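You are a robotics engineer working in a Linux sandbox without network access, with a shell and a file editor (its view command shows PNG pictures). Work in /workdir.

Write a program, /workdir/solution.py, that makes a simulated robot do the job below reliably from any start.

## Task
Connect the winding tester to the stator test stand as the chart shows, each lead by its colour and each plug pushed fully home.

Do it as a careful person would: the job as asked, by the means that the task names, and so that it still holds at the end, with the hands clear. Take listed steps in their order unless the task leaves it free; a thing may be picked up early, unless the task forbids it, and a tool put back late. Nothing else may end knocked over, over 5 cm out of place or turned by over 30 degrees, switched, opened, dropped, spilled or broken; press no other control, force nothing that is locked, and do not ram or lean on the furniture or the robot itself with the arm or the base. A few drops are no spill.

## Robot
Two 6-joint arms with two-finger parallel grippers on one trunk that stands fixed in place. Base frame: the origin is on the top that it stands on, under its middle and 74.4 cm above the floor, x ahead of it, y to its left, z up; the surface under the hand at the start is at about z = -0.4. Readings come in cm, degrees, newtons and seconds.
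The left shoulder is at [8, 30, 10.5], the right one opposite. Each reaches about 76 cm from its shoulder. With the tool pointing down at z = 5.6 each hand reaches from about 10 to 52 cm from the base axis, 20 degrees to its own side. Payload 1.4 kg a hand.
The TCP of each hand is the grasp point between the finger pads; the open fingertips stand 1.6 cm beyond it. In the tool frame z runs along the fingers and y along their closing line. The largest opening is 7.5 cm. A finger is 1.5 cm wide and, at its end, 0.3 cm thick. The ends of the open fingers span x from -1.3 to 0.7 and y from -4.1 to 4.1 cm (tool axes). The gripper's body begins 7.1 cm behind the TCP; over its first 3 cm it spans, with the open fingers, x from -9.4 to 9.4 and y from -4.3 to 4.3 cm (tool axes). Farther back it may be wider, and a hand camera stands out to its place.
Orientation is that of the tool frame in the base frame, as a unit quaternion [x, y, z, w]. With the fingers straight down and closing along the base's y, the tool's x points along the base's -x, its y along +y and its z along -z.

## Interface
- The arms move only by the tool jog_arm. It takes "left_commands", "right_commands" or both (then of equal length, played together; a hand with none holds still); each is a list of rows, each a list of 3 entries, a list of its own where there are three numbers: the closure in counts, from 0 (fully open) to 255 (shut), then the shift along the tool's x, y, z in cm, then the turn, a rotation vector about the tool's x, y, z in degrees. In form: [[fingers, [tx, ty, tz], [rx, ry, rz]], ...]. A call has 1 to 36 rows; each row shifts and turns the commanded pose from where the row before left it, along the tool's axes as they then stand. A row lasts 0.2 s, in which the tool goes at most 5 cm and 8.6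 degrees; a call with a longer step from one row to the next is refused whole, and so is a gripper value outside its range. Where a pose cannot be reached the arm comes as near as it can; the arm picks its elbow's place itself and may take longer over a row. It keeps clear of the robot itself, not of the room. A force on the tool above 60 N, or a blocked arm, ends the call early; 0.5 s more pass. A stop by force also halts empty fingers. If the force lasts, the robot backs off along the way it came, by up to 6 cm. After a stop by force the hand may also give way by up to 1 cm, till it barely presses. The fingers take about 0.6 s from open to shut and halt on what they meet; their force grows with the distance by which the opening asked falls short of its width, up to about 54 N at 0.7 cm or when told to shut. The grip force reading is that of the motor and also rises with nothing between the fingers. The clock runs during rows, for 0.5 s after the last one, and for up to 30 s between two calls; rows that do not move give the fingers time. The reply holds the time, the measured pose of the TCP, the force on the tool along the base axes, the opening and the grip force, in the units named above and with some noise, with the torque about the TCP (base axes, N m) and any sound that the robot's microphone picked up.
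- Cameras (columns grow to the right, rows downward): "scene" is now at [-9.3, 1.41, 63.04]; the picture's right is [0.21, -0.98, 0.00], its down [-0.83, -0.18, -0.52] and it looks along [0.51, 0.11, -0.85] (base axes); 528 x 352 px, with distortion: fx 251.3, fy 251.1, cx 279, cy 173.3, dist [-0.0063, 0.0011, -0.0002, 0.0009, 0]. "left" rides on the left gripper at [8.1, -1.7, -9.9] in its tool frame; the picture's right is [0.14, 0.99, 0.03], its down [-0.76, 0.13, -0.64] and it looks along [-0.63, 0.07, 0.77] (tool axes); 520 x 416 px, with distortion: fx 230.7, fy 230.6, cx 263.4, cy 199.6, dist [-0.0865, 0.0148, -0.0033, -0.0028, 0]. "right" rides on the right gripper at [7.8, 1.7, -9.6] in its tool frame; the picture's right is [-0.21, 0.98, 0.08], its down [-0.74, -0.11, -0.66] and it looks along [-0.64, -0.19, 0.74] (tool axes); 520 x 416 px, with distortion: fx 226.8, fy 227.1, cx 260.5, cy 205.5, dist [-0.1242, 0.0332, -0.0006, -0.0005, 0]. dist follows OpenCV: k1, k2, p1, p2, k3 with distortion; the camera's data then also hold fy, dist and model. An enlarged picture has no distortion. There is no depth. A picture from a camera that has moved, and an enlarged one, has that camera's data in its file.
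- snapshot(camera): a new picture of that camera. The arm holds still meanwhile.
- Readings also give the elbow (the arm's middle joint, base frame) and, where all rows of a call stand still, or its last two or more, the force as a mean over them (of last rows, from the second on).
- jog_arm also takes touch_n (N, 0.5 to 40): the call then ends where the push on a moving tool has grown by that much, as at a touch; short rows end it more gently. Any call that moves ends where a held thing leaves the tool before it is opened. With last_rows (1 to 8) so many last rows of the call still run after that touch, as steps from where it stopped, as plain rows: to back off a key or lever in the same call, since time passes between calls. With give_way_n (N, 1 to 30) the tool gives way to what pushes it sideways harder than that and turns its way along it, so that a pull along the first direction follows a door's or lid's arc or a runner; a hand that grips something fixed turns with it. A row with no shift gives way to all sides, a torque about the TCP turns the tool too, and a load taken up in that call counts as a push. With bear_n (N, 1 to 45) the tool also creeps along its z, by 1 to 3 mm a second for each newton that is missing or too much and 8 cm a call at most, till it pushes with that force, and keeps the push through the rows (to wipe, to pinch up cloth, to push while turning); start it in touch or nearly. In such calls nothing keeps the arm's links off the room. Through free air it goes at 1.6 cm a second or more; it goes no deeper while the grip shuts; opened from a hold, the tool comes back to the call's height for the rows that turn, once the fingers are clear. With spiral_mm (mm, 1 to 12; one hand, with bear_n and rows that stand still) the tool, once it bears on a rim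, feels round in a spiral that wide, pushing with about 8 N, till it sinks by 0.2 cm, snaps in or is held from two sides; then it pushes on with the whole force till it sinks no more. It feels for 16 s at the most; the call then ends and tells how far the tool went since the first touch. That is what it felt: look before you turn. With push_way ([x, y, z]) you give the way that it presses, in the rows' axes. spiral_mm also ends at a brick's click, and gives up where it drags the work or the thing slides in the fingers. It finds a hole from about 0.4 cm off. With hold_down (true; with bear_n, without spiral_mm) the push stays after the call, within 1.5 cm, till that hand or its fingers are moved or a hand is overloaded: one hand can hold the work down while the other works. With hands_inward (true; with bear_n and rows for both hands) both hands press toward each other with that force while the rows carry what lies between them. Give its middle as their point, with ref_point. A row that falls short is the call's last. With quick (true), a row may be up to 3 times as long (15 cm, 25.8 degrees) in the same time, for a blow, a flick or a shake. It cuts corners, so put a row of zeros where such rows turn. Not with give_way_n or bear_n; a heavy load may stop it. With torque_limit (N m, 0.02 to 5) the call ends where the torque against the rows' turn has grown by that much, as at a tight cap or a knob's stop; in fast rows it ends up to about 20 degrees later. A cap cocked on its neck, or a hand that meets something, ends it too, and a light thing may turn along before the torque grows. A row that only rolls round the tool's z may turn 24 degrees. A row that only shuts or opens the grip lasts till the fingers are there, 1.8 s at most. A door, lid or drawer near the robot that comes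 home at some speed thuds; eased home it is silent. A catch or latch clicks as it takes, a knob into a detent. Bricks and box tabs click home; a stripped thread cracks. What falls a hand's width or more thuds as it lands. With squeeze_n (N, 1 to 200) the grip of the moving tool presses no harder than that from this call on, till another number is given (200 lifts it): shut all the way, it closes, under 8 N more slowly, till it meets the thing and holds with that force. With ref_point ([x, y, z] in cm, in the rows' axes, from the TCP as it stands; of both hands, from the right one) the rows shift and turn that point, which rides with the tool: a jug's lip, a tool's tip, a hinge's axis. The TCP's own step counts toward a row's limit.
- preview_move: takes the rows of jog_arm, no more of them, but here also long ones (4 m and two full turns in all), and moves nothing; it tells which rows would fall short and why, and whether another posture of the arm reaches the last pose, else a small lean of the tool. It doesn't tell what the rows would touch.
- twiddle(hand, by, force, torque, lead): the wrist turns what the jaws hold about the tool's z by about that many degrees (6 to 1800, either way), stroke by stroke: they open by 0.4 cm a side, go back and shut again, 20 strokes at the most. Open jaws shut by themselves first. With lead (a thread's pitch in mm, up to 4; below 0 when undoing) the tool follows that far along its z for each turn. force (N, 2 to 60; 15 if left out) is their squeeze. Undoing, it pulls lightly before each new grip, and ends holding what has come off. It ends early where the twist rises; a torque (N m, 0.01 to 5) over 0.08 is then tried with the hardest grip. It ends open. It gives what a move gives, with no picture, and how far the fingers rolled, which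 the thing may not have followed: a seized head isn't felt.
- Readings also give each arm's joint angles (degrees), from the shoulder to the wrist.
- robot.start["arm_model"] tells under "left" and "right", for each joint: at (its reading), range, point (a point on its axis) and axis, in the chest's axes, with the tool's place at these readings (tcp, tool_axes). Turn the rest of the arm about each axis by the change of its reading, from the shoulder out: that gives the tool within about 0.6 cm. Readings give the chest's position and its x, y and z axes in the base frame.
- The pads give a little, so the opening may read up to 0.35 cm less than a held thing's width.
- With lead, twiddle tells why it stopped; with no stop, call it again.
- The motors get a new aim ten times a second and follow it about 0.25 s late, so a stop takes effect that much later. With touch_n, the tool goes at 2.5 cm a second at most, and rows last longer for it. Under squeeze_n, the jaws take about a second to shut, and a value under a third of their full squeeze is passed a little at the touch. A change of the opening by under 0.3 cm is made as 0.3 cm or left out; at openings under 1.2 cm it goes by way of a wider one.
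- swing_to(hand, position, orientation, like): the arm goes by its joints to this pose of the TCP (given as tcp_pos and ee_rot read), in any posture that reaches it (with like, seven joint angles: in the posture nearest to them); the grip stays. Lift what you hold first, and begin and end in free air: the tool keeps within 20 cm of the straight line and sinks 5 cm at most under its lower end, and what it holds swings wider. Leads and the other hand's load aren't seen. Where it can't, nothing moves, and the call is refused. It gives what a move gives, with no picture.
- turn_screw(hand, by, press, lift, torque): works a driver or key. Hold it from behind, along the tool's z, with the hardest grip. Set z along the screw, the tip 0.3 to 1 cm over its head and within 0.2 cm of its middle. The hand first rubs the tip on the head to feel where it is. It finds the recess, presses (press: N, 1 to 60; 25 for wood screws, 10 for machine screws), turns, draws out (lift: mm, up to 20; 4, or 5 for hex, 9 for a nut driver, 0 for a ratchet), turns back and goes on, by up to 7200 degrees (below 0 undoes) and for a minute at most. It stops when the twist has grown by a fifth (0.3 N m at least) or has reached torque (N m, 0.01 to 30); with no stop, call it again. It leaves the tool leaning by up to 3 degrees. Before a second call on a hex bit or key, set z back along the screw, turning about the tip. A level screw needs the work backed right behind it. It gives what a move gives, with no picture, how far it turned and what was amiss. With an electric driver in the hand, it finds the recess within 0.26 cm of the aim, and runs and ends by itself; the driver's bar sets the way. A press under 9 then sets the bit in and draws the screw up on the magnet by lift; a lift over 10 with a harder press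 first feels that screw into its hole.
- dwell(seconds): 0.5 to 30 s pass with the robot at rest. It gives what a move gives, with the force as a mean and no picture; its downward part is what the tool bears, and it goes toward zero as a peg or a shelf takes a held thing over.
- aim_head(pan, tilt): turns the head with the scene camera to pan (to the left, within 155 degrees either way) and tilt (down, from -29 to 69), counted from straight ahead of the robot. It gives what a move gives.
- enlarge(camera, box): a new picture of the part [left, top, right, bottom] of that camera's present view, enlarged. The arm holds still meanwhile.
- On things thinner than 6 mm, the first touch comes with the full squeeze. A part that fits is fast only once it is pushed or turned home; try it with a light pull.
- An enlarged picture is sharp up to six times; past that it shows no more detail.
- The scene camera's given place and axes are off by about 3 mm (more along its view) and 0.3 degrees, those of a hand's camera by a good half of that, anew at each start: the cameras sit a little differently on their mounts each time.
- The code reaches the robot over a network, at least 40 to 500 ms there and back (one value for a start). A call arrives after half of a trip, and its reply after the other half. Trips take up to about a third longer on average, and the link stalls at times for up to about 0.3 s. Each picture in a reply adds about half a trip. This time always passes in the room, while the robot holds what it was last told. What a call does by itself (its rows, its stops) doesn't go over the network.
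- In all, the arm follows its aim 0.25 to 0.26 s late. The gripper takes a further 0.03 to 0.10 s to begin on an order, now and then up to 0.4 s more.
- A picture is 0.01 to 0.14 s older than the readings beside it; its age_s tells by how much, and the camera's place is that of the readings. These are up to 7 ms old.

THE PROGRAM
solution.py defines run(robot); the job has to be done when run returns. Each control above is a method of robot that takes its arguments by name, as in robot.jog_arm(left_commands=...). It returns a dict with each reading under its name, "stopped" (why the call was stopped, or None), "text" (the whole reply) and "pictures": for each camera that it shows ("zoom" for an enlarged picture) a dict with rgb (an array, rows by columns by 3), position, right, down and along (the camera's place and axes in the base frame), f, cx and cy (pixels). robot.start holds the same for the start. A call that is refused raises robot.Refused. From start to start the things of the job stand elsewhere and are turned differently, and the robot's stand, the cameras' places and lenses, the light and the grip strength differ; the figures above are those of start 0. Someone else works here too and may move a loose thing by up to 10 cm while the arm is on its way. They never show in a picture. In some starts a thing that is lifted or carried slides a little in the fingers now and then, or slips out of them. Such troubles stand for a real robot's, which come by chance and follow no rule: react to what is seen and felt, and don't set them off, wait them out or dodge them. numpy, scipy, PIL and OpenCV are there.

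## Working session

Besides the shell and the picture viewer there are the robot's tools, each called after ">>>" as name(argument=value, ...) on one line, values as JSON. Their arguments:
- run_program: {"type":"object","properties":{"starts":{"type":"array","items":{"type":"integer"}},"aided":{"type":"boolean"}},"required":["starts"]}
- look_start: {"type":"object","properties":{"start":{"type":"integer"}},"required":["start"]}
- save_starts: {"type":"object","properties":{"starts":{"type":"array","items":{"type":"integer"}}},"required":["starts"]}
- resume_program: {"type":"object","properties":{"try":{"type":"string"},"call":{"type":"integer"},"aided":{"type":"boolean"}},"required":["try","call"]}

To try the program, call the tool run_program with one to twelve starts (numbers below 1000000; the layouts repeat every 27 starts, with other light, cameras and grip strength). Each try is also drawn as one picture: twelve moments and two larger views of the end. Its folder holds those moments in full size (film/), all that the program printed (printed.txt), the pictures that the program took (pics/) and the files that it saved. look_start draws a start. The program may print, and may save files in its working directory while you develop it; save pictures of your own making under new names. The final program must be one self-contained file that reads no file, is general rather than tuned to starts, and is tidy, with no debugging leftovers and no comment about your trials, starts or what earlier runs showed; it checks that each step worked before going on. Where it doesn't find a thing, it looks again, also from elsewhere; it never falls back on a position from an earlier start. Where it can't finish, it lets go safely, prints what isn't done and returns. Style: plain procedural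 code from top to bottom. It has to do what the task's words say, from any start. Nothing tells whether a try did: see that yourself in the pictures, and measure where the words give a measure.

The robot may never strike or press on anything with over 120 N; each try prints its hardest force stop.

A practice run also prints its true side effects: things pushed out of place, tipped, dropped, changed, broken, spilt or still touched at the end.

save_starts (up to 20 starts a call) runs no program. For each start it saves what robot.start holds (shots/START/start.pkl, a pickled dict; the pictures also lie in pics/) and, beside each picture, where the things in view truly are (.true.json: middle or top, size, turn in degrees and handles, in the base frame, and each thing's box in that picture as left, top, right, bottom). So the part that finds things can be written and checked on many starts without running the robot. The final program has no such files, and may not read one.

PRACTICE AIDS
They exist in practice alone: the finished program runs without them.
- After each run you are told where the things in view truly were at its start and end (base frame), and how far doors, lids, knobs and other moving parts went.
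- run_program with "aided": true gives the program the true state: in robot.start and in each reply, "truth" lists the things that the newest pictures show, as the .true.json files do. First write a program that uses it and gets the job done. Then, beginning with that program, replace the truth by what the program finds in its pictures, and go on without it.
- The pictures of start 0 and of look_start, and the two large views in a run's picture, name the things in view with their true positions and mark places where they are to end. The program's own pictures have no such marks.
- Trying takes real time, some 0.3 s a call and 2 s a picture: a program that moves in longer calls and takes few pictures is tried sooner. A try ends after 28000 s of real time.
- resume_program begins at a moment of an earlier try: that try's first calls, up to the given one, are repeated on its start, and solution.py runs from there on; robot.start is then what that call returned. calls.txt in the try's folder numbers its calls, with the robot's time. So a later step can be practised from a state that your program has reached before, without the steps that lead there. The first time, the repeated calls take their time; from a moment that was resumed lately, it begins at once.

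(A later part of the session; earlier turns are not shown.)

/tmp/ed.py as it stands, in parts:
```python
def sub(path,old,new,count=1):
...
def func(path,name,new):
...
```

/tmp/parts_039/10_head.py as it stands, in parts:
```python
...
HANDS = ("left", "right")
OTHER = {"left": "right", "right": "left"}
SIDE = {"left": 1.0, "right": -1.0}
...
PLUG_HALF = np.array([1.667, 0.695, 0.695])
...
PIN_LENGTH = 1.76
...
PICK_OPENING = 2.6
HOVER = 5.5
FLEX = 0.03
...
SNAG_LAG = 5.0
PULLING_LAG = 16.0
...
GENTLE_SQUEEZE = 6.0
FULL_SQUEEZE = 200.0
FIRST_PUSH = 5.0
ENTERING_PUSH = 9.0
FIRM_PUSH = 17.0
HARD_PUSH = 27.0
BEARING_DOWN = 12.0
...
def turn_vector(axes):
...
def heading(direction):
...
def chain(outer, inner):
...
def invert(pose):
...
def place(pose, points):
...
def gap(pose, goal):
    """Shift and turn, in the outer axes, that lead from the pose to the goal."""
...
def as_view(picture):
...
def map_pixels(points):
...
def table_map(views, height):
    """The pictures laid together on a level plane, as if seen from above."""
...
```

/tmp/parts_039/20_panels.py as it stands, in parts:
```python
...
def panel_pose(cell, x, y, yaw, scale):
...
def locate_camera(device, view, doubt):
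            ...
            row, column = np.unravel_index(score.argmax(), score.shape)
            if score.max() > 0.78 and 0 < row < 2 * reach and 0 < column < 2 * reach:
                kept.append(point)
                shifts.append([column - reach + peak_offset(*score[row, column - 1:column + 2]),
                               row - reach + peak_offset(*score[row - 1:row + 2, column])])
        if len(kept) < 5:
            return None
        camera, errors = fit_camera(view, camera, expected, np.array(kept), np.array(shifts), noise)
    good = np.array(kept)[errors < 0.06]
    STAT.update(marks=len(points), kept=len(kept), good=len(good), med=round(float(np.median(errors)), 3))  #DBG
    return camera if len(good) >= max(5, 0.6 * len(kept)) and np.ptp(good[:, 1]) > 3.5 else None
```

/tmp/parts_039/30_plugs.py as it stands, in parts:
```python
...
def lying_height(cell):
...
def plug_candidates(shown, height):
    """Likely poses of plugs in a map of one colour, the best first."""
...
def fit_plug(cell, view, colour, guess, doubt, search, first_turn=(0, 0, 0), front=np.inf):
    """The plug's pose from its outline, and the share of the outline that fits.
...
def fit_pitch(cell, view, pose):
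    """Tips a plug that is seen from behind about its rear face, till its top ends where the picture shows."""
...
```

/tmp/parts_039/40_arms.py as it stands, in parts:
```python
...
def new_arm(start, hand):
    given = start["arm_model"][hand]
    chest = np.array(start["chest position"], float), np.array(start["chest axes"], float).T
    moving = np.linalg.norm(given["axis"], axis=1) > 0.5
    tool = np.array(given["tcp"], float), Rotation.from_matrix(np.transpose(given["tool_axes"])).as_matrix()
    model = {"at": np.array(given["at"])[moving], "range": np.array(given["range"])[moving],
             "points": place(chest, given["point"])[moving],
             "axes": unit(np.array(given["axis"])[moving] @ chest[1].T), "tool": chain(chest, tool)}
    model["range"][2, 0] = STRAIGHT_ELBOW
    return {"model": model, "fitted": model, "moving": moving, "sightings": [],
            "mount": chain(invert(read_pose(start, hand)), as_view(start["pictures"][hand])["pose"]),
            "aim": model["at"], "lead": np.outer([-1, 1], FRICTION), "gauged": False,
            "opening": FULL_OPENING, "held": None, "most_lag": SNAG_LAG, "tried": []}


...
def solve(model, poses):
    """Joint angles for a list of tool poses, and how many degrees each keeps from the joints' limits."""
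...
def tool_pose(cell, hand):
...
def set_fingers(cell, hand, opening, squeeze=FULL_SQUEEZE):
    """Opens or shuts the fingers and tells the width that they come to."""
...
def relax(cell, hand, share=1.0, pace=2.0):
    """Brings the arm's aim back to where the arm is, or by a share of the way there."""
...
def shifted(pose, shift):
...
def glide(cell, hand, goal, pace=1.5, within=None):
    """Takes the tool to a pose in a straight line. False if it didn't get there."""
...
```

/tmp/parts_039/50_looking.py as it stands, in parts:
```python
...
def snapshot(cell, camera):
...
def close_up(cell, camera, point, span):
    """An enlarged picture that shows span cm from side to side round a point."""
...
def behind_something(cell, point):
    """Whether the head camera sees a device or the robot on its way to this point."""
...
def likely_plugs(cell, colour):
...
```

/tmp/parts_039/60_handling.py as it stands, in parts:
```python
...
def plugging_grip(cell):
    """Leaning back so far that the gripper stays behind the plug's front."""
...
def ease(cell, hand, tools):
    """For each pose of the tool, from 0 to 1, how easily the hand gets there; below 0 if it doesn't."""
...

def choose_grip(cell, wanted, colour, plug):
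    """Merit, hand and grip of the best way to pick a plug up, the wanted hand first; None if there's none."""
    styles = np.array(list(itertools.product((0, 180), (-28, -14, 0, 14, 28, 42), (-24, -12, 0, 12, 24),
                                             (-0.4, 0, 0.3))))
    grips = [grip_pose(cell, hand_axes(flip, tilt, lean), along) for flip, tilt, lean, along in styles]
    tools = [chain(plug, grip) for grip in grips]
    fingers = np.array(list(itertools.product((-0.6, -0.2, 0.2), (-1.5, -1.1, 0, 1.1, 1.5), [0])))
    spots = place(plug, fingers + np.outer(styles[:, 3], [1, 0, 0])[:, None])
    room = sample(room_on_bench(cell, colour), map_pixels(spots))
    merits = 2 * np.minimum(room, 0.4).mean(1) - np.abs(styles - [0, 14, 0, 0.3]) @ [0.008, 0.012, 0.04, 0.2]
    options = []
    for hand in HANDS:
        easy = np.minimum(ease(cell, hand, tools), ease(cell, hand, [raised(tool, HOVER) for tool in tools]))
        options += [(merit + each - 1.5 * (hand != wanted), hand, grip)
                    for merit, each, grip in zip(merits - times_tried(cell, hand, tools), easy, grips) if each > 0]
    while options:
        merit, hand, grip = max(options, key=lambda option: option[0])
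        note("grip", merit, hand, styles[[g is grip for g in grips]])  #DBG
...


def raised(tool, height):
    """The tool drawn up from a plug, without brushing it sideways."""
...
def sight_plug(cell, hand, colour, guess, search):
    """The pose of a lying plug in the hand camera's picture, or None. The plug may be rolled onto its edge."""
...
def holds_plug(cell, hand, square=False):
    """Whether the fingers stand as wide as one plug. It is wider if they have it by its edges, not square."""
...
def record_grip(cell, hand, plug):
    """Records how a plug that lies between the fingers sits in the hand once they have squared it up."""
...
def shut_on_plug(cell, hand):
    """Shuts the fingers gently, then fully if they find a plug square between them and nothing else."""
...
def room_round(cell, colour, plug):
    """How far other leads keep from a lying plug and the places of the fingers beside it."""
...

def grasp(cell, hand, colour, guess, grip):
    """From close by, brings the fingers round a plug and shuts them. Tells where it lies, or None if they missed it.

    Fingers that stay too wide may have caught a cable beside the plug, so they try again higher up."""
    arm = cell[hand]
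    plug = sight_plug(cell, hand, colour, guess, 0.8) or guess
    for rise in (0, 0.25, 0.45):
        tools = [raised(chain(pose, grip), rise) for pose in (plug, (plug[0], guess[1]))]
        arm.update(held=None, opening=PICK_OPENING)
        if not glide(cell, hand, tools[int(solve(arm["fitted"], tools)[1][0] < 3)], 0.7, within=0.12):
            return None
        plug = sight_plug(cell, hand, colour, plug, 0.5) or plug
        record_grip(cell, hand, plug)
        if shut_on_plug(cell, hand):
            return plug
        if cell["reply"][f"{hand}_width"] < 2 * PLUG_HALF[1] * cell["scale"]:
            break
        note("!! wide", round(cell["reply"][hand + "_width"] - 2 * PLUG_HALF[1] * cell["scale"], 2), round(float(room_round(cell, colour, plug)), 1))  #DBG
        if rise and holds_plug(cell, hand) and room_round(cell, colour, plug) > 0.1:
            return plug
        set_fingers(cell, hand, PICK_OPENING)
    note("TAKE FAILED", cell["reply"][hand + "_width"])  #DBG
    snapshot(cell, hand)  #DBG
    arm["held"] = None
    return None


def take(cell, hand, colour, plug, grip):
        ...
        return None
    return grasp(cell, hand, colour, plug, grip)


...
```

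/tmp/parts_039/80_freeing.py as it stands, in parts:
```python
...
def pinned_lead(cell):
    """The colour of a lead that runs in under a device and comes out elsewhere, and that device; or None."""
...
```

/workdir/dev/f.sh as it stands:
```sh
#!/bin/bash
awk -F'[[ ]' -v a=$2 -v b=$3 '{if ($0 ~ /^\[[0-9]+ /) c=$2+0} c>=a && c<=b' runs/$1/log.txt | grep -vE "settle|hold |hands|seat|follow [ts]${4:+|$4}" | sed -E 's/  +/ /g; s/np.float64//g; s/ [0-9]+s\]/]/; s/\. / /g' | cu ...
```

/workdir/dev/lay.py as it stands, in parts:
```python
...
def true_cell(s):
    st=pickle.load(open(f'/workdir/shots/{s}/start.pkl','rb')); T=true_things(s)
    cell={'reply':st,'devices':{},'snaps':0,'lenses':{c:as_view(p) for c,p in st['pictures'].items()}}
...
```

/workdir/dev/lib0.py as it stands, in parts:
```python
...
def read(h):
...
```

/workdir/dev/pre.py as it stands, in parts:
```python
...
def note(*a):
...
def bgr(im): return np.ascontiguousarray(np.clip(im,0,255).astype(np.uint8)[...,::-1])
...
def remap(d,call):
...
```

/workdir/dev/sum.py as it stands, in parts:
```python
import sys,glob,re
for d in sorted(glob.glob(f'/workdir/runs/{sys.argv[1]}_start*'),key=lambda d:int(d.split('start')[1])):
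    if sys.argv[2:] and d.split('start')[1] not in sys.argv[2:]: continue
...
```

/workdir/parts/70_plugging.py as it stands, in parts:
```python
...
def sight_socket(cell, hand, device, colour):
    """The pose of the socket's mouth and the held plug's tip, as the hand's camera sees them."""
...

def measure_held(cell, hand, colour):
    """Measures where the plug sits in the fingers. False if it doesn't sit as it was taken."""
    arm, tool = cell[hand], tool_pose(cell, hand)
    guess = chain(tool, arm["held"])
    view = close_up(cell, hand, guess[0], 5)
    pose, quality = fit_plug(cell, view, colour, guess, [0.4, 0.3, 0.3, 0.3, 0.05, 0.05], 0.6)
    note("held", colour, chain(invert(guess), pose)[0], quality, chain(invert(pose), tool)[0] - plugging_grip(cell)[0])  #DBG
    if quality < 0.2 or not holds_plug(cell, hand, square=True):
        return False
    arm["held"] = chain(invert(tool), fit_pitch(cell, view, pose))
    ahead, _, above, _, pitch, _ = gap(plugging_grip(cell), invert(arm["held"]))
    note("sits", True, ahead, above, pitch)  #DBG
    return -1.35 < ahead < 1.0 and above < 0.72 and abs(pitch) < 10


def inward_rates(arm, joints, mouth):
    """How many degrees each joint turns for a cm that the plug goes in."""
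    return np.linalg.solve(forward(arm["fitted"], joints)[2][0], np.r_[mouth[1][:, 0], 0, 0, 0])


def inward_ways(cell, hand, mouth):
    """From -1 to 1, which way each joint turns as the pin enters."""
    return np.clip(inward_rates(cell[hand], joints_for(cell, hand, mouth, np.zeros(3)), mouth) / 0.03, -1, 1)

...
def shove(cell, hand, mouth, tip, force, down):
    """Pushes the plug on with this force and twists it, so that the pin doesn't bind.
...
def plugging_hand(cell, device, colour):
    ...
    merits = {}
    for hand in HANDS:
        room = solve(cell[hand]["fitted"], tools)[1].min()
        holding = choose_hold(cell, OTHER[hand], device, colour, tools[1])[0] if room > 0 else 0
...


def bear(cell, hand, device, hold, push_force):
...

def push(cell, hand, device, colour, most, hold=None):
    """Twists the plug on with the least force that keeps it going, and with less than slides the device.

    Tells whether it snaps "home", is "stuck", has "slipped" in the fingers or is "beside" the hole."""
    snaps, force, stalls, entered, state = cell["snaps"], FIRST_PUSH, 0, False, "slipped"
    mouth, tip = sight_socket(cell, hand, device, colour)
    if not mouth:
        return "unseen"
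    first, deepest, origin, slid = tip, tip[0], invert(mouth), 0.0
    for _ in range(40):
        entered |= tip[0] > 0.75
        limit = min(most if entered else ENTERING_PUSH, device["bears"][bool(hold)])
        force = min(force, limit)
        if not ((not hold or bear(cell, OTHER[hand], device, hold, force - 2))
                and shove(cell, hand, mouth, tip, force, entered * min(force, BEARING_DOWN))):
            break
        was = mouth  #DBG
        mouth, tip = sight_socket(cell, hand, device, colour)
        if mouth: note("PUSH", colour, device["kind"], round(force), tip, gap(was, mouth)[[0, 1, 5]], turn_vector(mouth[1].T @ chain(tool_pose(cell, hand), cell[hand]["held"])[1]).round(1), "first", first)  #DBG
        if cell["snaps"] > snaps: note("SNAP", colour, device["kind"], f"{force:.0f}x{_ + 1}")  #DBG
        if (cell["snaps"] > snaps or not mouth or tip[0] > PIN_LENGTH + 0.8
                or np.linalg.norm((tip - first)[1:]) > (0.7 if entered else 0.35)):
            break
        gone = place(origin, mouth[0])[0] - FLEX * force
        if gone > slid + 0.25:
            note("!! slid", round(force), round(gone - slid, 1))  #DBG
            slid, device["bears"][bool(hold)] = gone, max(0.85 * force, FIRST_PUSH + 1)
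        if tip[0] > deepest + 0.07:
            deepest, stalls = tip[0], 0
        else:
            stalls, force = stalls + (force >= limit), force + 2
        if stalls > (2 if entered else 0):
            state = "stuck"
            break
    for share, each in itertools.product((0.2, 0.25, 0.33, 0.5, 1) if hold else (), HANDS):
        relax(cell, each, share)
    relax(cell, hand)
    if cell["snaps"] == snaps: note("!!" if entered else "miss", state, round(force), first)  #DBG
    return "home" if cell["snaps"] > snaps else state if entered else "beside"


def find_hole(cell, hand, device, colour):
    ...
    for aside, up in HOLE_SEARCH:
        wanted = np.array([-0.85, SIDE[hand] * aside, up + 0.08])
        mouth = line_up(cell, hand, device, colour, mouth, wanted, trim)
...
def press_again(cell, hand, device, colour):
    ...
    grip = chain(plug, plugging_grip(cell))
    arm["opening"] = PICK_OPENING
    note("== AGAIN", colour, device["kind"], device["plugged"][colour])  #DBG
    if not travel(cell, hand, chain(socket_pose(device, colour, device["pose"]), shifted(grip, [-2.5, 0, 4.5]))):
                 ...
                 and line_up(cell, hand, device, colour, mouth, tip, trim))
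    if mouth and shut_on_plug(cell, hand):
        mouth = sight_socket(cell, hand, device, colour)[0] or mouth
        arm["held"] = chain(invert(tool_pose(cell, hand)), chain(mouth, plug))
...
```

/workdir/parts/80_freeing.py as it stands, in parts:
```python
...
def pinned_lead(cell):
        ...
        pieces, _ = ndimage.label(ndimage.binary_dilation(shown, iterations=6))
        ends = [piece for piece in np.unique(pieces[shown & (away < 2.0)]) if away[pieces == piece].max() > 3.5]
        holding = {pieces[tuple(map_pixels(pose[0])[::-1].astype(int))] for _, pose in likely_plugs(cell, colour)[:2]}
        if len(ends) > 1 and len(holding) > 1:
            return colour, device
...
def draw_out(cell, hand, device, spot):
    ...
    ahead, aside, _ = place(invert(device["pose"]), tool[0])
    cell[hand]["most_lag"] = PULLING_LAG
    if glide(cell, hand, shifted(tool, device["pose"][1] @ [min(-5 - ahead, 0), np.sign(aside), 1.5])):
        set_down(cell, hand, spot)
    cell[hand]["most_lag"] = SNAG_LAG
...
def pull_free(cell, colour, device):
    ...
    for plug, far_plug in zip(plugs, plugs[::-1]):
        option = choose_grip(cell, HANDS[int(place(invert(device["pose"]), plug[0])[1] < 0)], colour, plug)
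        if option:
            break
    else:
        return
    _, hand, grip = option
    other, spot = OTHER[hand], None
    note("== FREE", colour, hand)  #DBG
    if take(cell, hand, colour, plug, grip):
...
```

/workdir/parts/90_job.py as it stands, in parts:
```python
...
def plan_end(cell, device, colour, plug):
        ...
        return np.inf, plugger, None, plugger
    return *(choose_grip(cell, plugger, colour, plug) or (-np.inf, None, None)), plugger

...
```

View /workdir/view/m3.png

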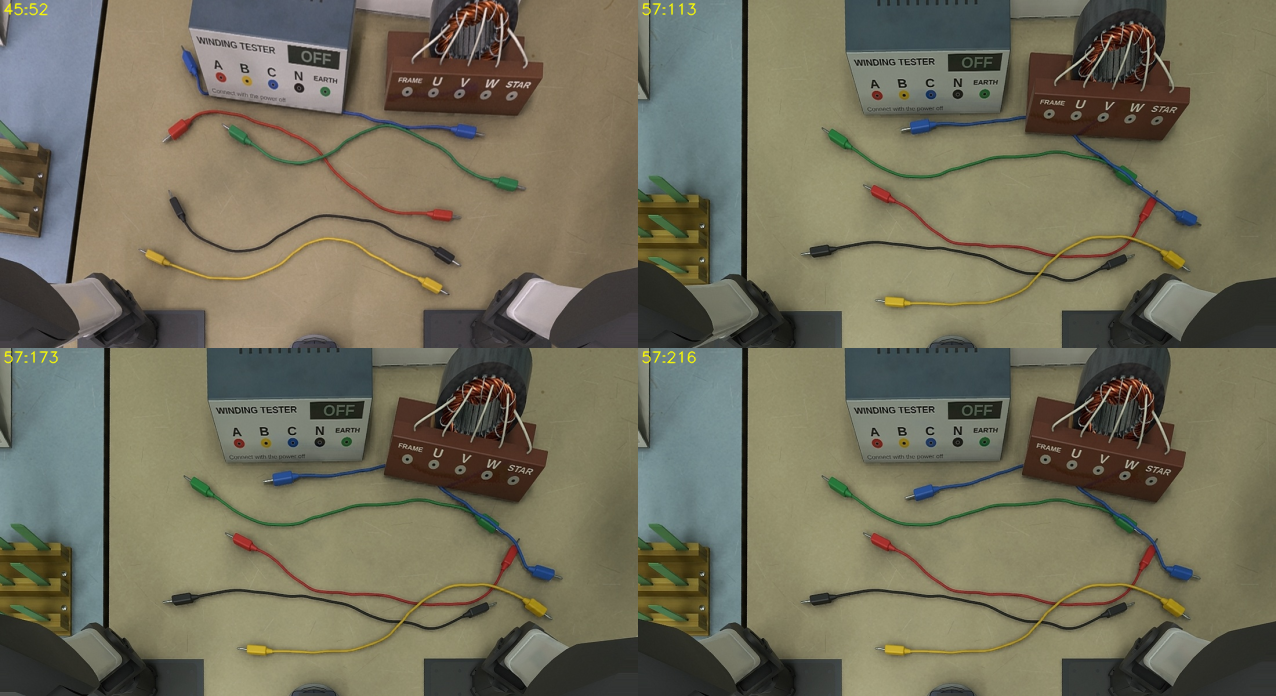

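```bash
cd /workdir; cat > dev/fh.py <<'EOF'
import sys,glob,re
# hole search sequences: fh.py RUN [least tries]
least=int(sys.argv[2]) if sys.argv[2:] else 3
for d in sorted(glob.glob(f'/workdir/runs/{sys.argv[1]}_start*'),key=lambda d:int(d.split('start')[1])):
    o=[]; sits=''; n=0
    for l in open(d+'/log.txt'):
        w=re.sub(r'[][]',' ',l).split()
        if len(w)<3: continue
        if w[2]=='sits': sits=f"{w[0]} a{w[4]} u{w[5]} p{float(w[6]):.0f}"; o=[]; n=0
        if w[2]=='==': o=[]; n=0; sits=w[0]
        f=lambda v:','.join(f'{float(x)*100:.0f}' for x in v)
        if w[2]=='FED': n+=1; o.append(f"|{f(w[7:9])}:"); c=w[3][:3]+w[4][0]+w[5][0]; k=0
        if w[2]=='PUSH' and o:
            k+=1
            if k==1: o.append(f(w[-3:]))
            if k<2: o.append('>'+f(w[6:9]))
        if o and (w[2]=='SETBACK' or w[2]=='SNAP') and n>=least: print(d.split('start')[1],c,sits,''.join(o),w[2][:4]); o=[]
EOF
python3 dev/fh.py 039 2; for a in "37 420 463" "39 653 703" "39 892 931" "41 489 533" "45 420 459" "69 267 308" "69 440 482"; do set -- $a; dev/f.sh 039_start$1 $2 $3 | grep -E "rel|pivot|parted|held|sits|pitch" | sed -E 's/^\[[0-9]+\] //; s/\[[^]]*,[^]]*\]//' | tr '\n' ';' | cut -c1-330; echo; done
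```

```text
33 blutl 101 a-0.83 u0.10 p1 |0,8:29,-18,15>30,-31,-31|0,8:32,-1,19>115,8,-0 SNAP
33 blatr 537 a0.56 u-0.18 p1 |-0,8:-72,8,-49>-69,-1,-135|-0,8:-29,31,10>54,33,10 SNAP
39 redsr 507 a-0.04 u-0.18 p-0 |-0,8:5,8,-34>4,-14,-49|-0,8:4,-18,-35>6,-54,-37|-10,3:32,-7,2>89,-5,5 SNAP
39 yelsr 594 a-0.31 u0.15 p3 |-0,8:-0,-13,-44>2,-43,-63|-0,8:-0,-12,-47>2,-62,-63|-10,3:36,-5,2>109,-3,4 SNAP
39 blatl 803 a0.36 u0.29 p8 |0,8:-57,-4,-36>-57,-22,-71|0,8:-56,-6,23>2,-3,33 SNAP
44 blutl 236 a-1.15 u-0.02 p2 |0,8:44,2,35>190,14,-2|0,8:55,17,20>208,13,11 SNAP
44 gretl 426 a-0.18 u-0.47 p5 |0,8:-128,2,-94>-140,26,-218|0,8:-123,3,-62>-131,42,-206|10,3:-115,15,-53>-127,48,-209|0,22:-31,-8,28>-66,33,-118|0,-5:-27,-6,11>-49,39,-106|-10,8:-41,-23,-25>-57,10,-108|0,38:-43,-1,21>-56,51,-107|0,-19:-46,4,-43>-54,42,-111|0,53:-48,8,16>-55,31,-103|0,68:-49,2,6>-56,51,-107 SETB
45 yeltl 983 a-0.28 u0.11 p2 |0,8:-104,-24,-93>-86,-50,-99|0,8:-104,-10,-74>-101,-38,-86|10,3:-104,17,-66>-98,-19,-98|0,22:-48,22,26>38,23,17 SNAP
46 gretr 242 a-0.28 u0.02 p0 |-0,8:-14,48,17>-12,27,-78|-0,8:28,-4,4>103,-8,5 SNAP
46 redsr 551 a0.51 u-0.08 p-0 |-0,8:-24,-10,-58>-25,-56,-101|-0,8:-25,-19,-47>-25,-57,-84|-10,3:-11,2,2>92,4,10 SNAP
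46 blasr 712 a0.42 u-0.00 p-0 |-0,8:-19,-6,-48>-17,-42,-35|-0,8:-21,4,-52>-13,-38,-33|-10,3:-17,-12,-55>-13,-49,-26|-0,22:-18,-2,-25>-15,-23,3|-0,-5:-21,4,-66>-13,-40,-52|10,8:-21,8,-66>-15,-33,-54|-0,38:-19,1,-8>-14,-36,8|-0,-19:-20,2,-91>-15,-35,-97|-0,53:-19,-3,-26>-14,-40,-24|-0,68:-19,-3,1>87,40,15 SETB
57 blusr 378 a-0.21 u-0.52 p-0 |-0,8:21,2,-6>21,-38,40|-0,8:21,14,-17>22,-20,6|-10,3:22,-9,-34>23,-47,-16|-0,22:25,-9,-33>25,-49,-21|-0,-5:25,-10,-60>24,-55,-67|10,8:24,6,-62>25,-33,-88|-0,38:22,-5,-20>25,-55,-28|-0,-19:24,-12,-59>23,-52,-65|-0,53:|-0,68: SETB
69 blatl 678 a0.02 u0.11 p-5 |0,8:12,-4,-20>81,-41,-45|0,8:13,-6,-10>86,-39,-39|10,3:13,13,-19>13,17,-61|0,22:12,-1,29>13,10,6|0,-5:13,13,9>15,14,-18|-10,8:14,-9,40>75,-39,-37|0,38:14,-9,15>15,4,-15|0,-19:16,-14,-21>88,-40,-36 SNAP
rel [-0.09 -0.08 0.34] 14.03 ;pivot 13.81 24.03 pad [-0.21 -0.1 -0.19] grip 5.00 1.33;parted 1.58 1.63 0.00;rel [-0.1 -0 0.19] 40.30 ;held green [0.45 0.05 0.28] 0.75 [-0.09 -0.05 -0.44];pitch 15.00 6.86 26.22;sits True 0.06 -0.45 15.70;

rel [0.19 0.56 0.26] 0.21 ;pivot -0.95 28.45 pad [-0.5 0.07 0.3 ] grip 5.00 1.29;parted 1.54 1.29 1.00;rel [ 0.18 -0 0.72] 40.92 ;held yellow [-0.48 -0.15 0.39] 0.66 [ 1.1 0.15 -0.05];pitch -1.20 4.59 9.21;sits True 1.08 -0.03 -1.12;

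rel [-0.17 0.17 0.55] -0.13 ;pivot -0.62 15.17 pad [-0.3 -0.15 -0.18] grip 5.00 1.29;parted 1.54 1.49 0.20;rel [-0.17 -0 0.24] 40.11 ;held black [-0.35 0.2 0.55] 0.36 [ 0.64 -0.2 -0.68];

rel [-0.14 -0.14 0.75] 28.21 ;pivot 27.91 47.74 pad [-0.02 -0.1 0.13] grip 4.70 1.33;parted 1.58 1.55 0.80;rel [-0.14 0 0.53] 41.44 ;held green [ 0.2 -0.06 0.78] 0.34 [ 0.1 0.06 -0.59];pitch 12.10 1.60 6.20;sits True 0.18 -0.63 11.66;

rel [-0.18 -0.2 0.66] -13.64 ;pivot -13.71 24.84 pad [-0 0.04 -0.05] grip 5.10 1.33;parted 1.58 1.63 0.10;rel [-0.18 0 0.35] 40.24 ;held red [-0.05 0.12 0.1 ] 0.12 [ 0.32 -0.12 -0.09];

rel [-0.14 -0.12 0.39] -0.05 ;pivot -0.05 25.87 pad [-0.1 0.05 0.17] grip 4.60 1.30;parted 1.55 1.80 21.40;rel [-0.14 -0 0.65] 40.37 ;held green [ 0.16 -0 0.48] 0.32 [ 0.16 0 -0.19];

rel [-0.15 0.01 0.45] -0.01 ;pivot -0.01 19.34 pad [-0.24 0.28 0.25] grip 4.60 1.30;parted 1.55 1.59 0.00;rel [-0.15 -0 0.68] 40.68 ;held blue [0.18 0.18 0.32] 0.15 [ 0.12 -0.18 -0 ];
```

```bash
cd /workdir; python3 dev/fits.py 5 250 039_start46:712-712 039_start69:678-678 039_start33:537-537 039_start39:803-803 039_start44:426-426 >/dev/null; python3 - <<'EOF'
import glob,re,numpy as np
R={}
for d in glob.glob('/workdir/runs/039_start*'):
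    for l in open(d+'/log.txt'):
        w=re.sub(r'[][]',' ',l).split()
        if len(w)<3: continue
        if w[2]=='held': hy=float(w[-2])
        if w[2]=='FED': h=w[5]; c=w[3]; got=None
        if w[2]=='==': got=1
        if w[2]=='PUSH' and got is None and float(w[6])>.75: got=1; R.setdefault((h,c=='black'),[]).append([float(w[-3]),float(w[7]),float(w[8]),hy])
np.set_printoptions(precision=2,suppress=True,linewidth=200)
for k,v in R.items():
    v=np.array(v); print(k,len(v),np.median(v,0),1.48*np.median(abs(v-np.median(v,0)),0),'corr y,hy',np.polyfit(v[:,3],v[:,1],1),np.corrcoef(v[:,1],v[:,3])[0,1].round(2))
    if k[1]: print(v.T)
EOF
```

```text
('left', False) 32 [ 0.21  0.02  0.06 -0.04] [0.15 0.03 0.03 0.16] corr y,hy [-0.06  0.03] -0.22
('right', False) 42 [0.25 0.01 0.07 0.02] [0.13 0.03 0.03 0.07] corr y,hy [-0.04  0.01] -0.07
('right', True) 13 [ 0.2   0.03  0.08 -0.01] [0.16 0.04 0.04 0.07] corr y,hy [-0.94  0.02] -0.92
[[-0.29  0.1   0.44  0.29  0.2   0.04  0.2  -0.19  0.37  0.31 -0.15  0.29  0.25]
 [ 0.33  0.03  0.04 -0.03  0.03 -0.03  0.03  0.4  -0.07 -0.    0.03  0.   -0.  ]
 [ 0.1   0.07  0.05  0.07  0.08  0.21  0.12  0.15  0.05  0.06  0.11  0.04  0.09]
 [-0.31  0.01 -0.04 -0.01  0.02  0.04  0.1  -0.34  0.12 -0.07 -0.08  0.03 -0.04]]
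('left', True) 7 [ 0.12 -0.23  0.01  0.19] [0.16 0.27 0.12 0.24] corr y,hy [-0.92 -0.04] -0.91
[[-0.08  0.12  0.13  0.16 -0.06  0.23 -0.56]
 [-0.23 -0.41 -0.39 -0.4   0.03  0.03 -0.04]
 [ 0.06 -0.45 -0.39 -0.36  0.09  0.06  0.01]
 [ 0.17  0.35  0.35  0.35 -0.16 -0.03  0.19]]
```

View /workdir/view/m1.png

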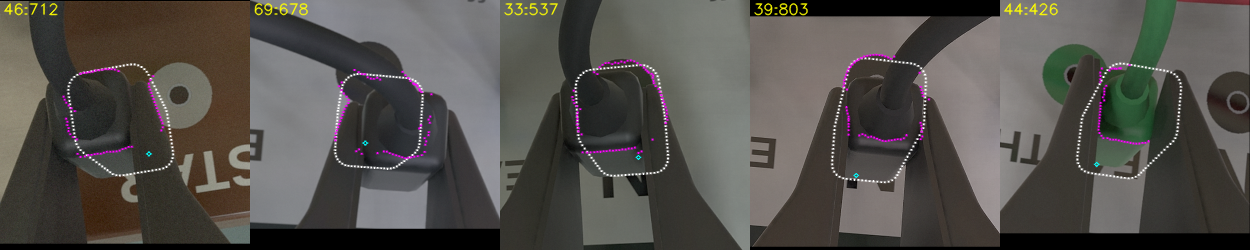

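```bash
cd /workdir; grep -E "NO PANEL|sighting" runs/039_start45/log.txt | sed -E "s/'calls.*'pics': [0-9]+,//" | cut -c1-100 | head -16; python3 dev/pics.py runs/039_start45 3 0.8 643r 776r 831r | tail -1
```

```text
[24 31s] sighting left True { 'marks': 50, 'kept': 30, 'good': 30, 'med': 0.019}
[26 34s] sighting left True { 'marks': 50, 'kept': 21, 'good': 19, 'med': 0.023}
[28 38s] sighting left False { 'marks': 50, 'kept': 33, 'good': 17, 'med': 0.054}
[30 41s] sighting left True { 'marks': 50, 'kept': 28, 'good': 25, 'med': 0.02}
[32 45s] sighting left True { 'marks': 17, 'kept': 17, 'good': 17, 'med': 0.006}
[35 54s] sighting right True { 'marks': 17, 'kept': 11, 'good': 11, 'med': 0.007}
[37 57s] sighting right True { 'marks': 17, 'kept': 8, 'good': 8, 'med': 0.006}
[39 60s] sighting right True { 'marks': 17, 'kept': 13, 'good': 12, 'med': 0.007}
[41 63s] sighting right True { 'marks': 17, 'kept': 10, 'good': 10, 'med': 0.007}
[43 67s] sighting right True { 'marks': 50, 'kept': 35, 'good': 31, 'med': 0.023}
[496 766s] NO PANEL { 'marks': 50, 'kept': 39, 'good': 23, 'med': 0.044, 'round': 8, 'merit': np.flo
[643 1015s] NO PANEL { 'marks': 50, 'kept': 32, 'good': 13, 'med': 0.071, 'round': 11, 'merit': np.f
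[704 1110s] NO PANEL { 'marks': 50, 'kept': 24, 'good': 14, 'med': 0.048, 'round': 12, 'merit': np.f
[776 1224s] NO PANEL { 'marks': 50, 'kept': 33, 'good': 17, 'med': 0.058, 'round': 13, 'merit': np.f
[831 1302s] NO PANEL { 'marks': 50, 'kept': 35, 'good': 17, 'med': 0.06, 'round': 14, 'merit': np.fl
[895 1393s] NO PANEL { 'marks': 50, 'kept': 35, 'good': 16, 'med': 0.063, 'round': 15, 'merit': np.f
```

View /workdir/view/m2.png

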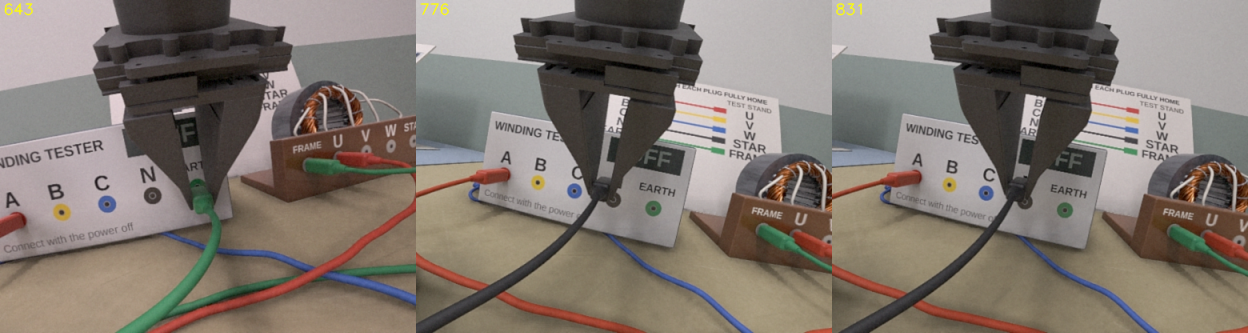

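```bash
cd /workdir; cat > /tmp/t18.py <<'EOF'
exec(open('/workdir/dev/pre.py').read())
d='runs/039_start45'; cell,im=remap(d,52); dev=cell['devices']['tester']; print(dev['pose'][0],heading(dev['pose'][1][:,0]),cell['scale'])
C=plug_candidates(cell['maps']['blue'],lying_height(cell)); print([(round(s,2),p[0].round(1),heading(p[1][:,0]).round(),behind_something(cell,p[0]),place(invert(dev['pose']),p[0]).round(1)) for s,p in C])
meets_body=lambda *a:False
for s,p in C[:2]: o=choose_grip(cell,'left','blue',p); print(o and o[:2])
EOF
python3 /tmp/t18.py; grep "candidate blue" runs/039_start45/log.txt | head -2 | cut -c1-100; ls shots | tr '\n' ' '; python3 - <<'EOF'
import json,glob
for s in range(27):
    F=glob.glob(f'/workdir/shots/{s}/**/*scene*.true.json',recursive=True)
    if not F: continue
    T=json.load(open(F[0])); T=T['things'] if isinstance(T,dict) else T
    print(s,[(t['name'][:3],[round(v) for v in t['middle'][:2]]) for t in T if 'plug' in t['name'] and t['middle'][0]>42],end='; ')
EOF
```

```text
[46.64  6.61  3.23] -7.800632928437209 0.9679429834612143
[(np.float32(1.28), array([ 41.4, -26.4,   0.1]), np.float64(-100.0), np.False_, array([ -0.7, -33.4,  -3.1])), (np.float32(1.25), array([53.6, 21.6,  0.1]), np.float64(30.0), np.False_, array([ 4.9, 15.8, -3.1])), (np.float32(0.67), array([44.6, -6.8,  0.1]), np.float64(70.0), np.False_, array([ -0.2, -13.6,  -3.1])), (np.float32(0.66), array([ 42. , -15.8,   0.1]), np.float64(90.0), np.False_, array([ -1.6, -22.8,  -3.1])), (np.float32(0.65), array([ 42.4, -20.6,   0.1]), np.float64(80.0), np.False_, array([ -0.5, -27.5,  -3.1])), (np.float32(0.62), array([48.8, 19.4,  0.1]), np.float64(-160.0), np.False_, array([ 0.4, 13. , -3.1])), (np.float32(0.61), array([ 43. , -13.4,   0.1]), np.float64(70.0), np.False_,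 array([ -0.9, -20.3,  -3.1])), (np.float32(0.56), array([49.4,  6.8,  0.1]), np.float64(60.0), np.True_, array([ 2.7,  0.6, -3.1]))]
grip -0.01973659722901283 left [[ 0.  42.  24.   0.3]]
(np.float64(-0.01973659722901283), 'left')
grip 0.8400000715255738 left [[  0.   14.  -24.    0.3]]
(np.float64(0.8400000715255738), 'left')
[61 72s] candidate blue [ 41.35 -26.29   0.12] -102.09 1.28 0.86
[62 72s] candidate blue [53.39 21.34  0.12] 31.16 1.25 0.41
0 1 10 11 12 13 14 15 17 18 19 2 20 21 22 23 24 25 26 27 28 29 3 30 31 32 33 34 35 36 37 4 43 5 54 6 7 8 9 Traceback (most recent call last):
  File "<stdin>", line 6, in <module>
KeyError: 'middle'
```

```bash
cd /workdir; cat > /tmp/t19.py <<'EOF'
exec(open('/workdir/dev/pre.py').read())
ims=[]
for s in (13,20,21,22,23,24,25,26):
    S=pickle.load(open(f'shots/{s}/start.pkl','rb')); v=as_view(S['pictures']['scene'])
    im,_=table_map([v],0.1); im=cv2.resize(bgr(im[40:480,150:1000]),None,fx=.37,fy=.37,interpolation=cv2.INTER_AREA); cv2.putText(im,str(s),(3,14),0,.5,(0,255,255)); ims.append(im)
cv2.imwrite('view/m3.png',np.vstack([np.hstack(ims[:4]),np.hstack(ims[4:])]))
EOF
python3 /tmp/t19.py
```

```text
(no output)
```

View /workdir/view/m3.png

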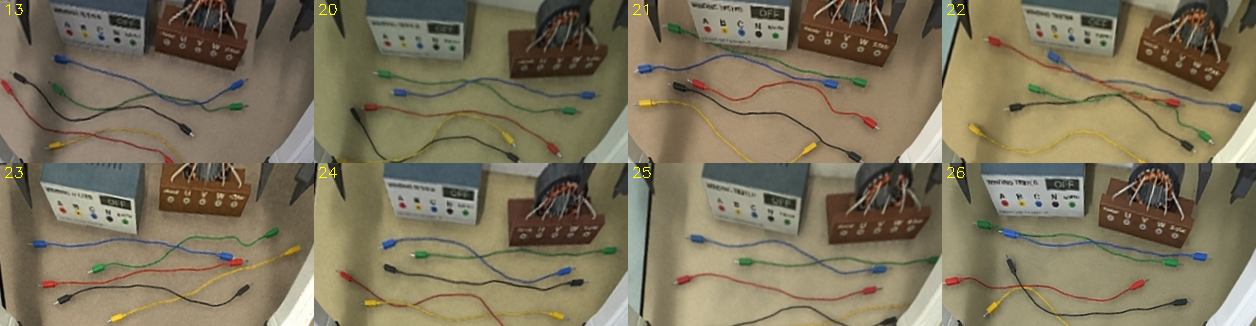

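```bash
cd /workdir; cat > /tmp/e40.py <<'EOF'
exec(open('/workdir/dev/ed.py').read())
sub('20_panels.py','good = np.array(kept)[errors < 0.06]','good = np.array(kept)[errors < 0.09]')
sub('40_arms.py','"most_lag": SNAG_LAG, "tried": []}','"most_lag": SNAG_LAG, "tried": [], "middles": []}')
sub('10_head.py','FULL_SQUEEZE = 200.0\n','FIRM_SQUEEZE = 18.0\nFULL_SQUEEZE = 200.0\n')
func('60_handling.py','shut_on_plug','''
def feels_plug(cell, hand):
    """Shuts the fingers gently and tells whether they find a plug square between them, and nothing else."""
    set_fingers(cell, hand, 0.0, GENTLE_SQUEEZE)
    note("gentle", cell["reply"][hand + "_width"] - 2 * PLUG_HALF[1] * cell["scale"], cell["reply"][hand + "_grip_force"])  #DBG
    return holds_plug(cell, hand, square=True)
''')
func('60_handling.py','grasp','''
def grasp(cell, hand, colour, guess, grip):
    """From close by, brings the fingers round a plug and shuts them. Tells where it lies, or None if they missed it.

    Among other leads they go gently, and higher up if they seem to have caught a cable with the plug."""
    arm = cell[hand]
    plug = sight_plug(cell, hand, colour, guess, 0.8) or guess
    crowded = room_round(cell, colour, plug) < 0.3
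    for rise in (0.0, 0.4):
        tools = [raised(chain(pose, grip), rise) for pose in (plug, (plug[0], guess[1]))]
        if not glide(cell, hand, tools[int(solve(arm["fitted"], tools)[1][0] < 3)], 0.7, within=0.12):
            return None
        plug = sight_plug(cell, hand, colour, plug, 0.5) or plug
        if rise or not crowded or feels_plug(cell, hand) or cell["reply"][f"{hand}_width"] < 1.0:
            break
        note("!! wide", round(cell["reply"][hand + "_width"] - 2 * PLUG_HALF[1] * cell["scale"], 2))  #DBG
        set_fingers(cell, hand, PICK_OPENING)
    record_grip(cell, hand, plug)
    set_fingers(cell, hand, 0.0, FIRM_SQUEEZE if crowded else FULL_SQUEEZE)
    if not holds_plug(cell, hand):
        note("TAKE FAILED", cell["reply"][hand + "_width"])  #DBG
        snapshot(cell, hand)  #DBG
        arm["held"] = None
    return arm["held"] and plug
''')
sub('60_handling.py','    return grasp(cell, hand, colour, plug, grip)','    arm["opening"] = PICK_OPENING\n    return grasp(cell, hand, colour, plug, grip)')
func('60_handling.py','lift','''
def lift(cell, hand):
    """Draws the gripped plug up from the bench and takes a full grip. False if it isn't in the hand then."""
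    risen = glide(cell, hand, raised(tool_pose(cell, hand), HOVER))
    return risen and set_fingers(cell, hand, 0.0) and holds_plug(cell, hand)
''')
sub('70_plugging.py','if mouth and shut_on_plug(cell, hand):\n','if mouth and feels_plug(cell, hand):\n        set_fingers(cell, hand, 0.0)\n')
func('70_plugging.py','measure_held','''
def measure_held(cell, hand, colour):
    """Measures where the plug sits in the fingers. False if it doesn't sit as it was taken.

    An outline that isn't midway between the fingers, where clearly seen plugs were, has strayed onto a finger."""
    arm, tool = cell[hand], tool_pose(cell, hand)
    arm["held"][0][1] = np.median(arm["middles"] or [0.0])
    guess = chain(tool, arm["held"])
    view = close_up(cell, hand, guess[0], 5)
    for sideways, search in ((0.3, 0.6), (0.01, 0.4)):
        pose, quality = fit_plug(cell, view, colour, guess, [0.4, sideways, 0.3, 0.3, 0.05, 0.05], search)
        note("held", colour, chain(invert(guess), pose)[0], quality, chain(invert(pose), tool)[0] - plugging_grip(cell)[0])  #DBG
        if abs(place(invert(guess), pose[0])[1]) < (0.1 if colour == "black" else 0.2) + 0.12 * (not arm["middles"]):
            break
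    if quality < 0.15 or not holds_plug(cell, hand, square=True):
        return False
    arm["held"] = chain(invert(tool), fit_pitch(cell, view, pose))
    if quality > 0.6 and colour != "black":
        arm["middles"].append(arm["held"][0][1])
    ahead, _, above, _, pitch, _ = gap(plugging_grip(cell), invert(arm["held"]))
    note("sits", True, ahead, above, pitch)  #DBG
    return -1.35 < ahead < 1.0 and above < 0.72 and abs(pitch) < 10
''')
func('70_plugging.py','push','''
def push(cell, hand, device, colour, most, hold=None):
    """Twists the plug on with the least force that keeps it going, and with less than has made the device slide.

    Tells whether it snaps "home", is "stuck", has "slipped" in the fingers, is "beside" the hole or is "unseen"."""
    snaps, force, stalls, state = cell["snaps"], FIRST_PUSH, 0, "stuck"
    mouth, tip = sight_socket(cell, hand, device, colour)
    if not mouth:
        return "unseen"
    first, deepest, entered, resting = tip, tip[0], tip[0] > ENTERED, mouth
    for _ in range(40):
        bears = device["bears"][bool(hold)]
        limit = min(most, bears) if entered else np.clip(bears, FIRST_PUSH, ENTERING_PUSH)
        force = min(force, limit)
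        down = entered * min(force + 5 * (bears < FIRM_PUSH), BEARING_DOWN)
        if (stalls > 2 * entered or limit < FIRST_PUSH and most < HARD_PUSH
                or hold and not bear(cell, OTHER[hand], device, hold, force) or not shove(cell, hand, mouth, tip, force, down)):
            break
        was = mouth  #DBG
        mouth, tip = sight_socket(cell, hand, device, colour)
        if mouth: note("PUSH", colour, device["kind"], round(force), tip, gap(was, mouth)[[0, 1, 5]], turn_vector(mouth[1].T @ chain(tool_pose(cell, hand), cell[hand]["held"])[1]).round(1), "first", first)  #DBG
        if cell["snaps"] > snaps: note("SNAP", colour, device["kind"], f"{force:.0f}x{_ + 1}")  #DBG
        if not mouth:
            break
        slide = resting[1][:, 0] * max(place(invert(resting), mouth[0])[0] - FLEX * force, 0)
        if np.linalg.norm(slide) > 0.25:
            note("!! slid", round(force), round(np.linalg.norm(slide), 1))  #DBG
            resting, device["pose"] = shifted(resting, slide), shifted(device["pose"], slide)
            device["bears"][bool(hold)] = max(0.75 * force, 2.0)
        entered |= tip[0] > ENTERED
        if cell["snaps"] > snaps or tip[0] > PIN_LENGTH + 0.8 or np.linalg.norm((tip - first)[1:]) > 0.35 + 0.55 * entered:
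            state = "slipped"
            break
        if tip[0] > deepest + 0.07:
            deepest, stalls = tip[0], 0
        else:
            stalls, force = stalls + (force >= limit), force + 2
    for share, each in itertools.product((0.2, 0.25, 0.33, 0.5, 1) if hold else (), HANDS):
        relax(cell, each, share)
    relax(cell, hand)
    if cell["snaps"] == snaps: note("!!" if entered else "miss", state, round(force))  #DBG
    return "home" if cell["snaps"] > snaps else state if entered else "beside"
''')
sub('10_head.py','FIRST_PUSH = 5.0\n','ENTERED = 0.75\nFIRST_PUSH = 5.0\n')
sub('70_plugging.py','np.array([-0.85, SIDE[hand] * aside, up + 0.08])','np.array([-0.85, SIDE[hand] * aside, up + 0.1])')
sub('80_freeing.py','''        ends = [piece for piece in np.unique(pieces[shown & (away < 2.0)]) if away[pieces == piece].max() > 3.5]
        holding = {pieces[tuple(map_pixels(pose[0])[::-1].astype(int))] for _, pose in likely_plugs(cell, colour)[:2]}
''','''        holding = {pieces[tuple(map_pixels(pose[0])[::-1].astype(int))]: score
                   for score, pose in likely_plugs(cell, colour)[:2]}
        ends = [piece for piece in np.unique(pieces[shown & (away < 2.0)])
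                if away[pieces == piece].max() > 3.5 or holding.get(piece, 0) > 1.0]
''')
sub('80_freeing.py','''        option = choose_grip(cell, HANDS[int(place(invert(device["pose"]), plug[0])[1] < 0)], colour, plug)
        if option:
            break
    else:
        return
    _, hand, grip = option
    other, spot = OTHER[hand], None
''','''        hand = HANDS[int(place(invert(device["pose"]), plug[0])[1] < 0)]
        option = choose_grip(cell, [hand], colour, plug)
        if option:
            break
    else:
        return
    grip, other, spot = option[2], OTHER[hand], None
''')
sub('60_handling.py','''def choose_grip(cell, wanted, colour, plug):
    """Merit, hand and grip of the best way to pick a plug up, the wanted hand first; None if there's none."""''','''def choose_grip(cell, hands, colour, plug):
    """Merit, hand and grip of the best way to pick a plug up, rather with the first of the hands; or None."""''')
sub('60_handling.py','''    for hand in HANDS:
        easy = np.minimum(ease(cell, hand, tools)''','''    for hand in hands:
        easy = np.minimum(ease(cell, hand, tools)''')
sub('60_handling.py','1.5 * (hand != wanted)','1.5 * (hand != hands[0])')
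sub('90_job.py','choose_grip(cell, plugger, colour, plug)','choose_grip(cell, [plugger, OTHER[plugger]], colour, plug)')
sub('80_freeing.py','''    cell[hand]["most_lag"] = PULLING_LAG
''','''    cell[hand]["most_lag"] = PULLING_LAG
    set_fingers(cell, hand, 0.0)
''')
EOF
python3 /tmp/e40.py && python3 dev/build.py 'MAXR[0]=0' 'print=lambda *a:None'; cat > /tmp/t16.py <<'EOF'
exec(open('/workdir/dev/pre.py').read())
VERB[0]=False
for d in sorted(glob.glob('runs/03[59]_start*')+glob.glob('runs/025_start*')):
    s=int(d.split('start')[1])
    try: cell,im=remap(d,0)
    except Exception as e: continue
    for k in ('tester','stand'):
        l=[l for l in open(d+'/log.txt') if 'panel '+k in l][0]; v=[float(x) for x in l.split('[')[2].split(']')[0].split()]
        cell['devices'][k]['pose']=panel_pose(cell,*v)
    p=pinned_lead(cell); print(s%27,*((p[0],p[1]['kind']) if p else ()),end=' | ')
EOF
python3 /tmp/t16.py
```

```text
['MAXR[0]=0', 'print=lambda *a:None'] 2151 lines
1 green tester | 2 | 3 blue stand | 4 green tester | 5 | 7 | 0 | 1 green tester | 2 | 3 blue stand | 5 | 7 | 9 | 15 | 16 | 8 | 4 green tester | 6 | 10 | 12 | 14 | 17 | 18 blue tester | 19 | 3 blue stand | 15 | 
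```

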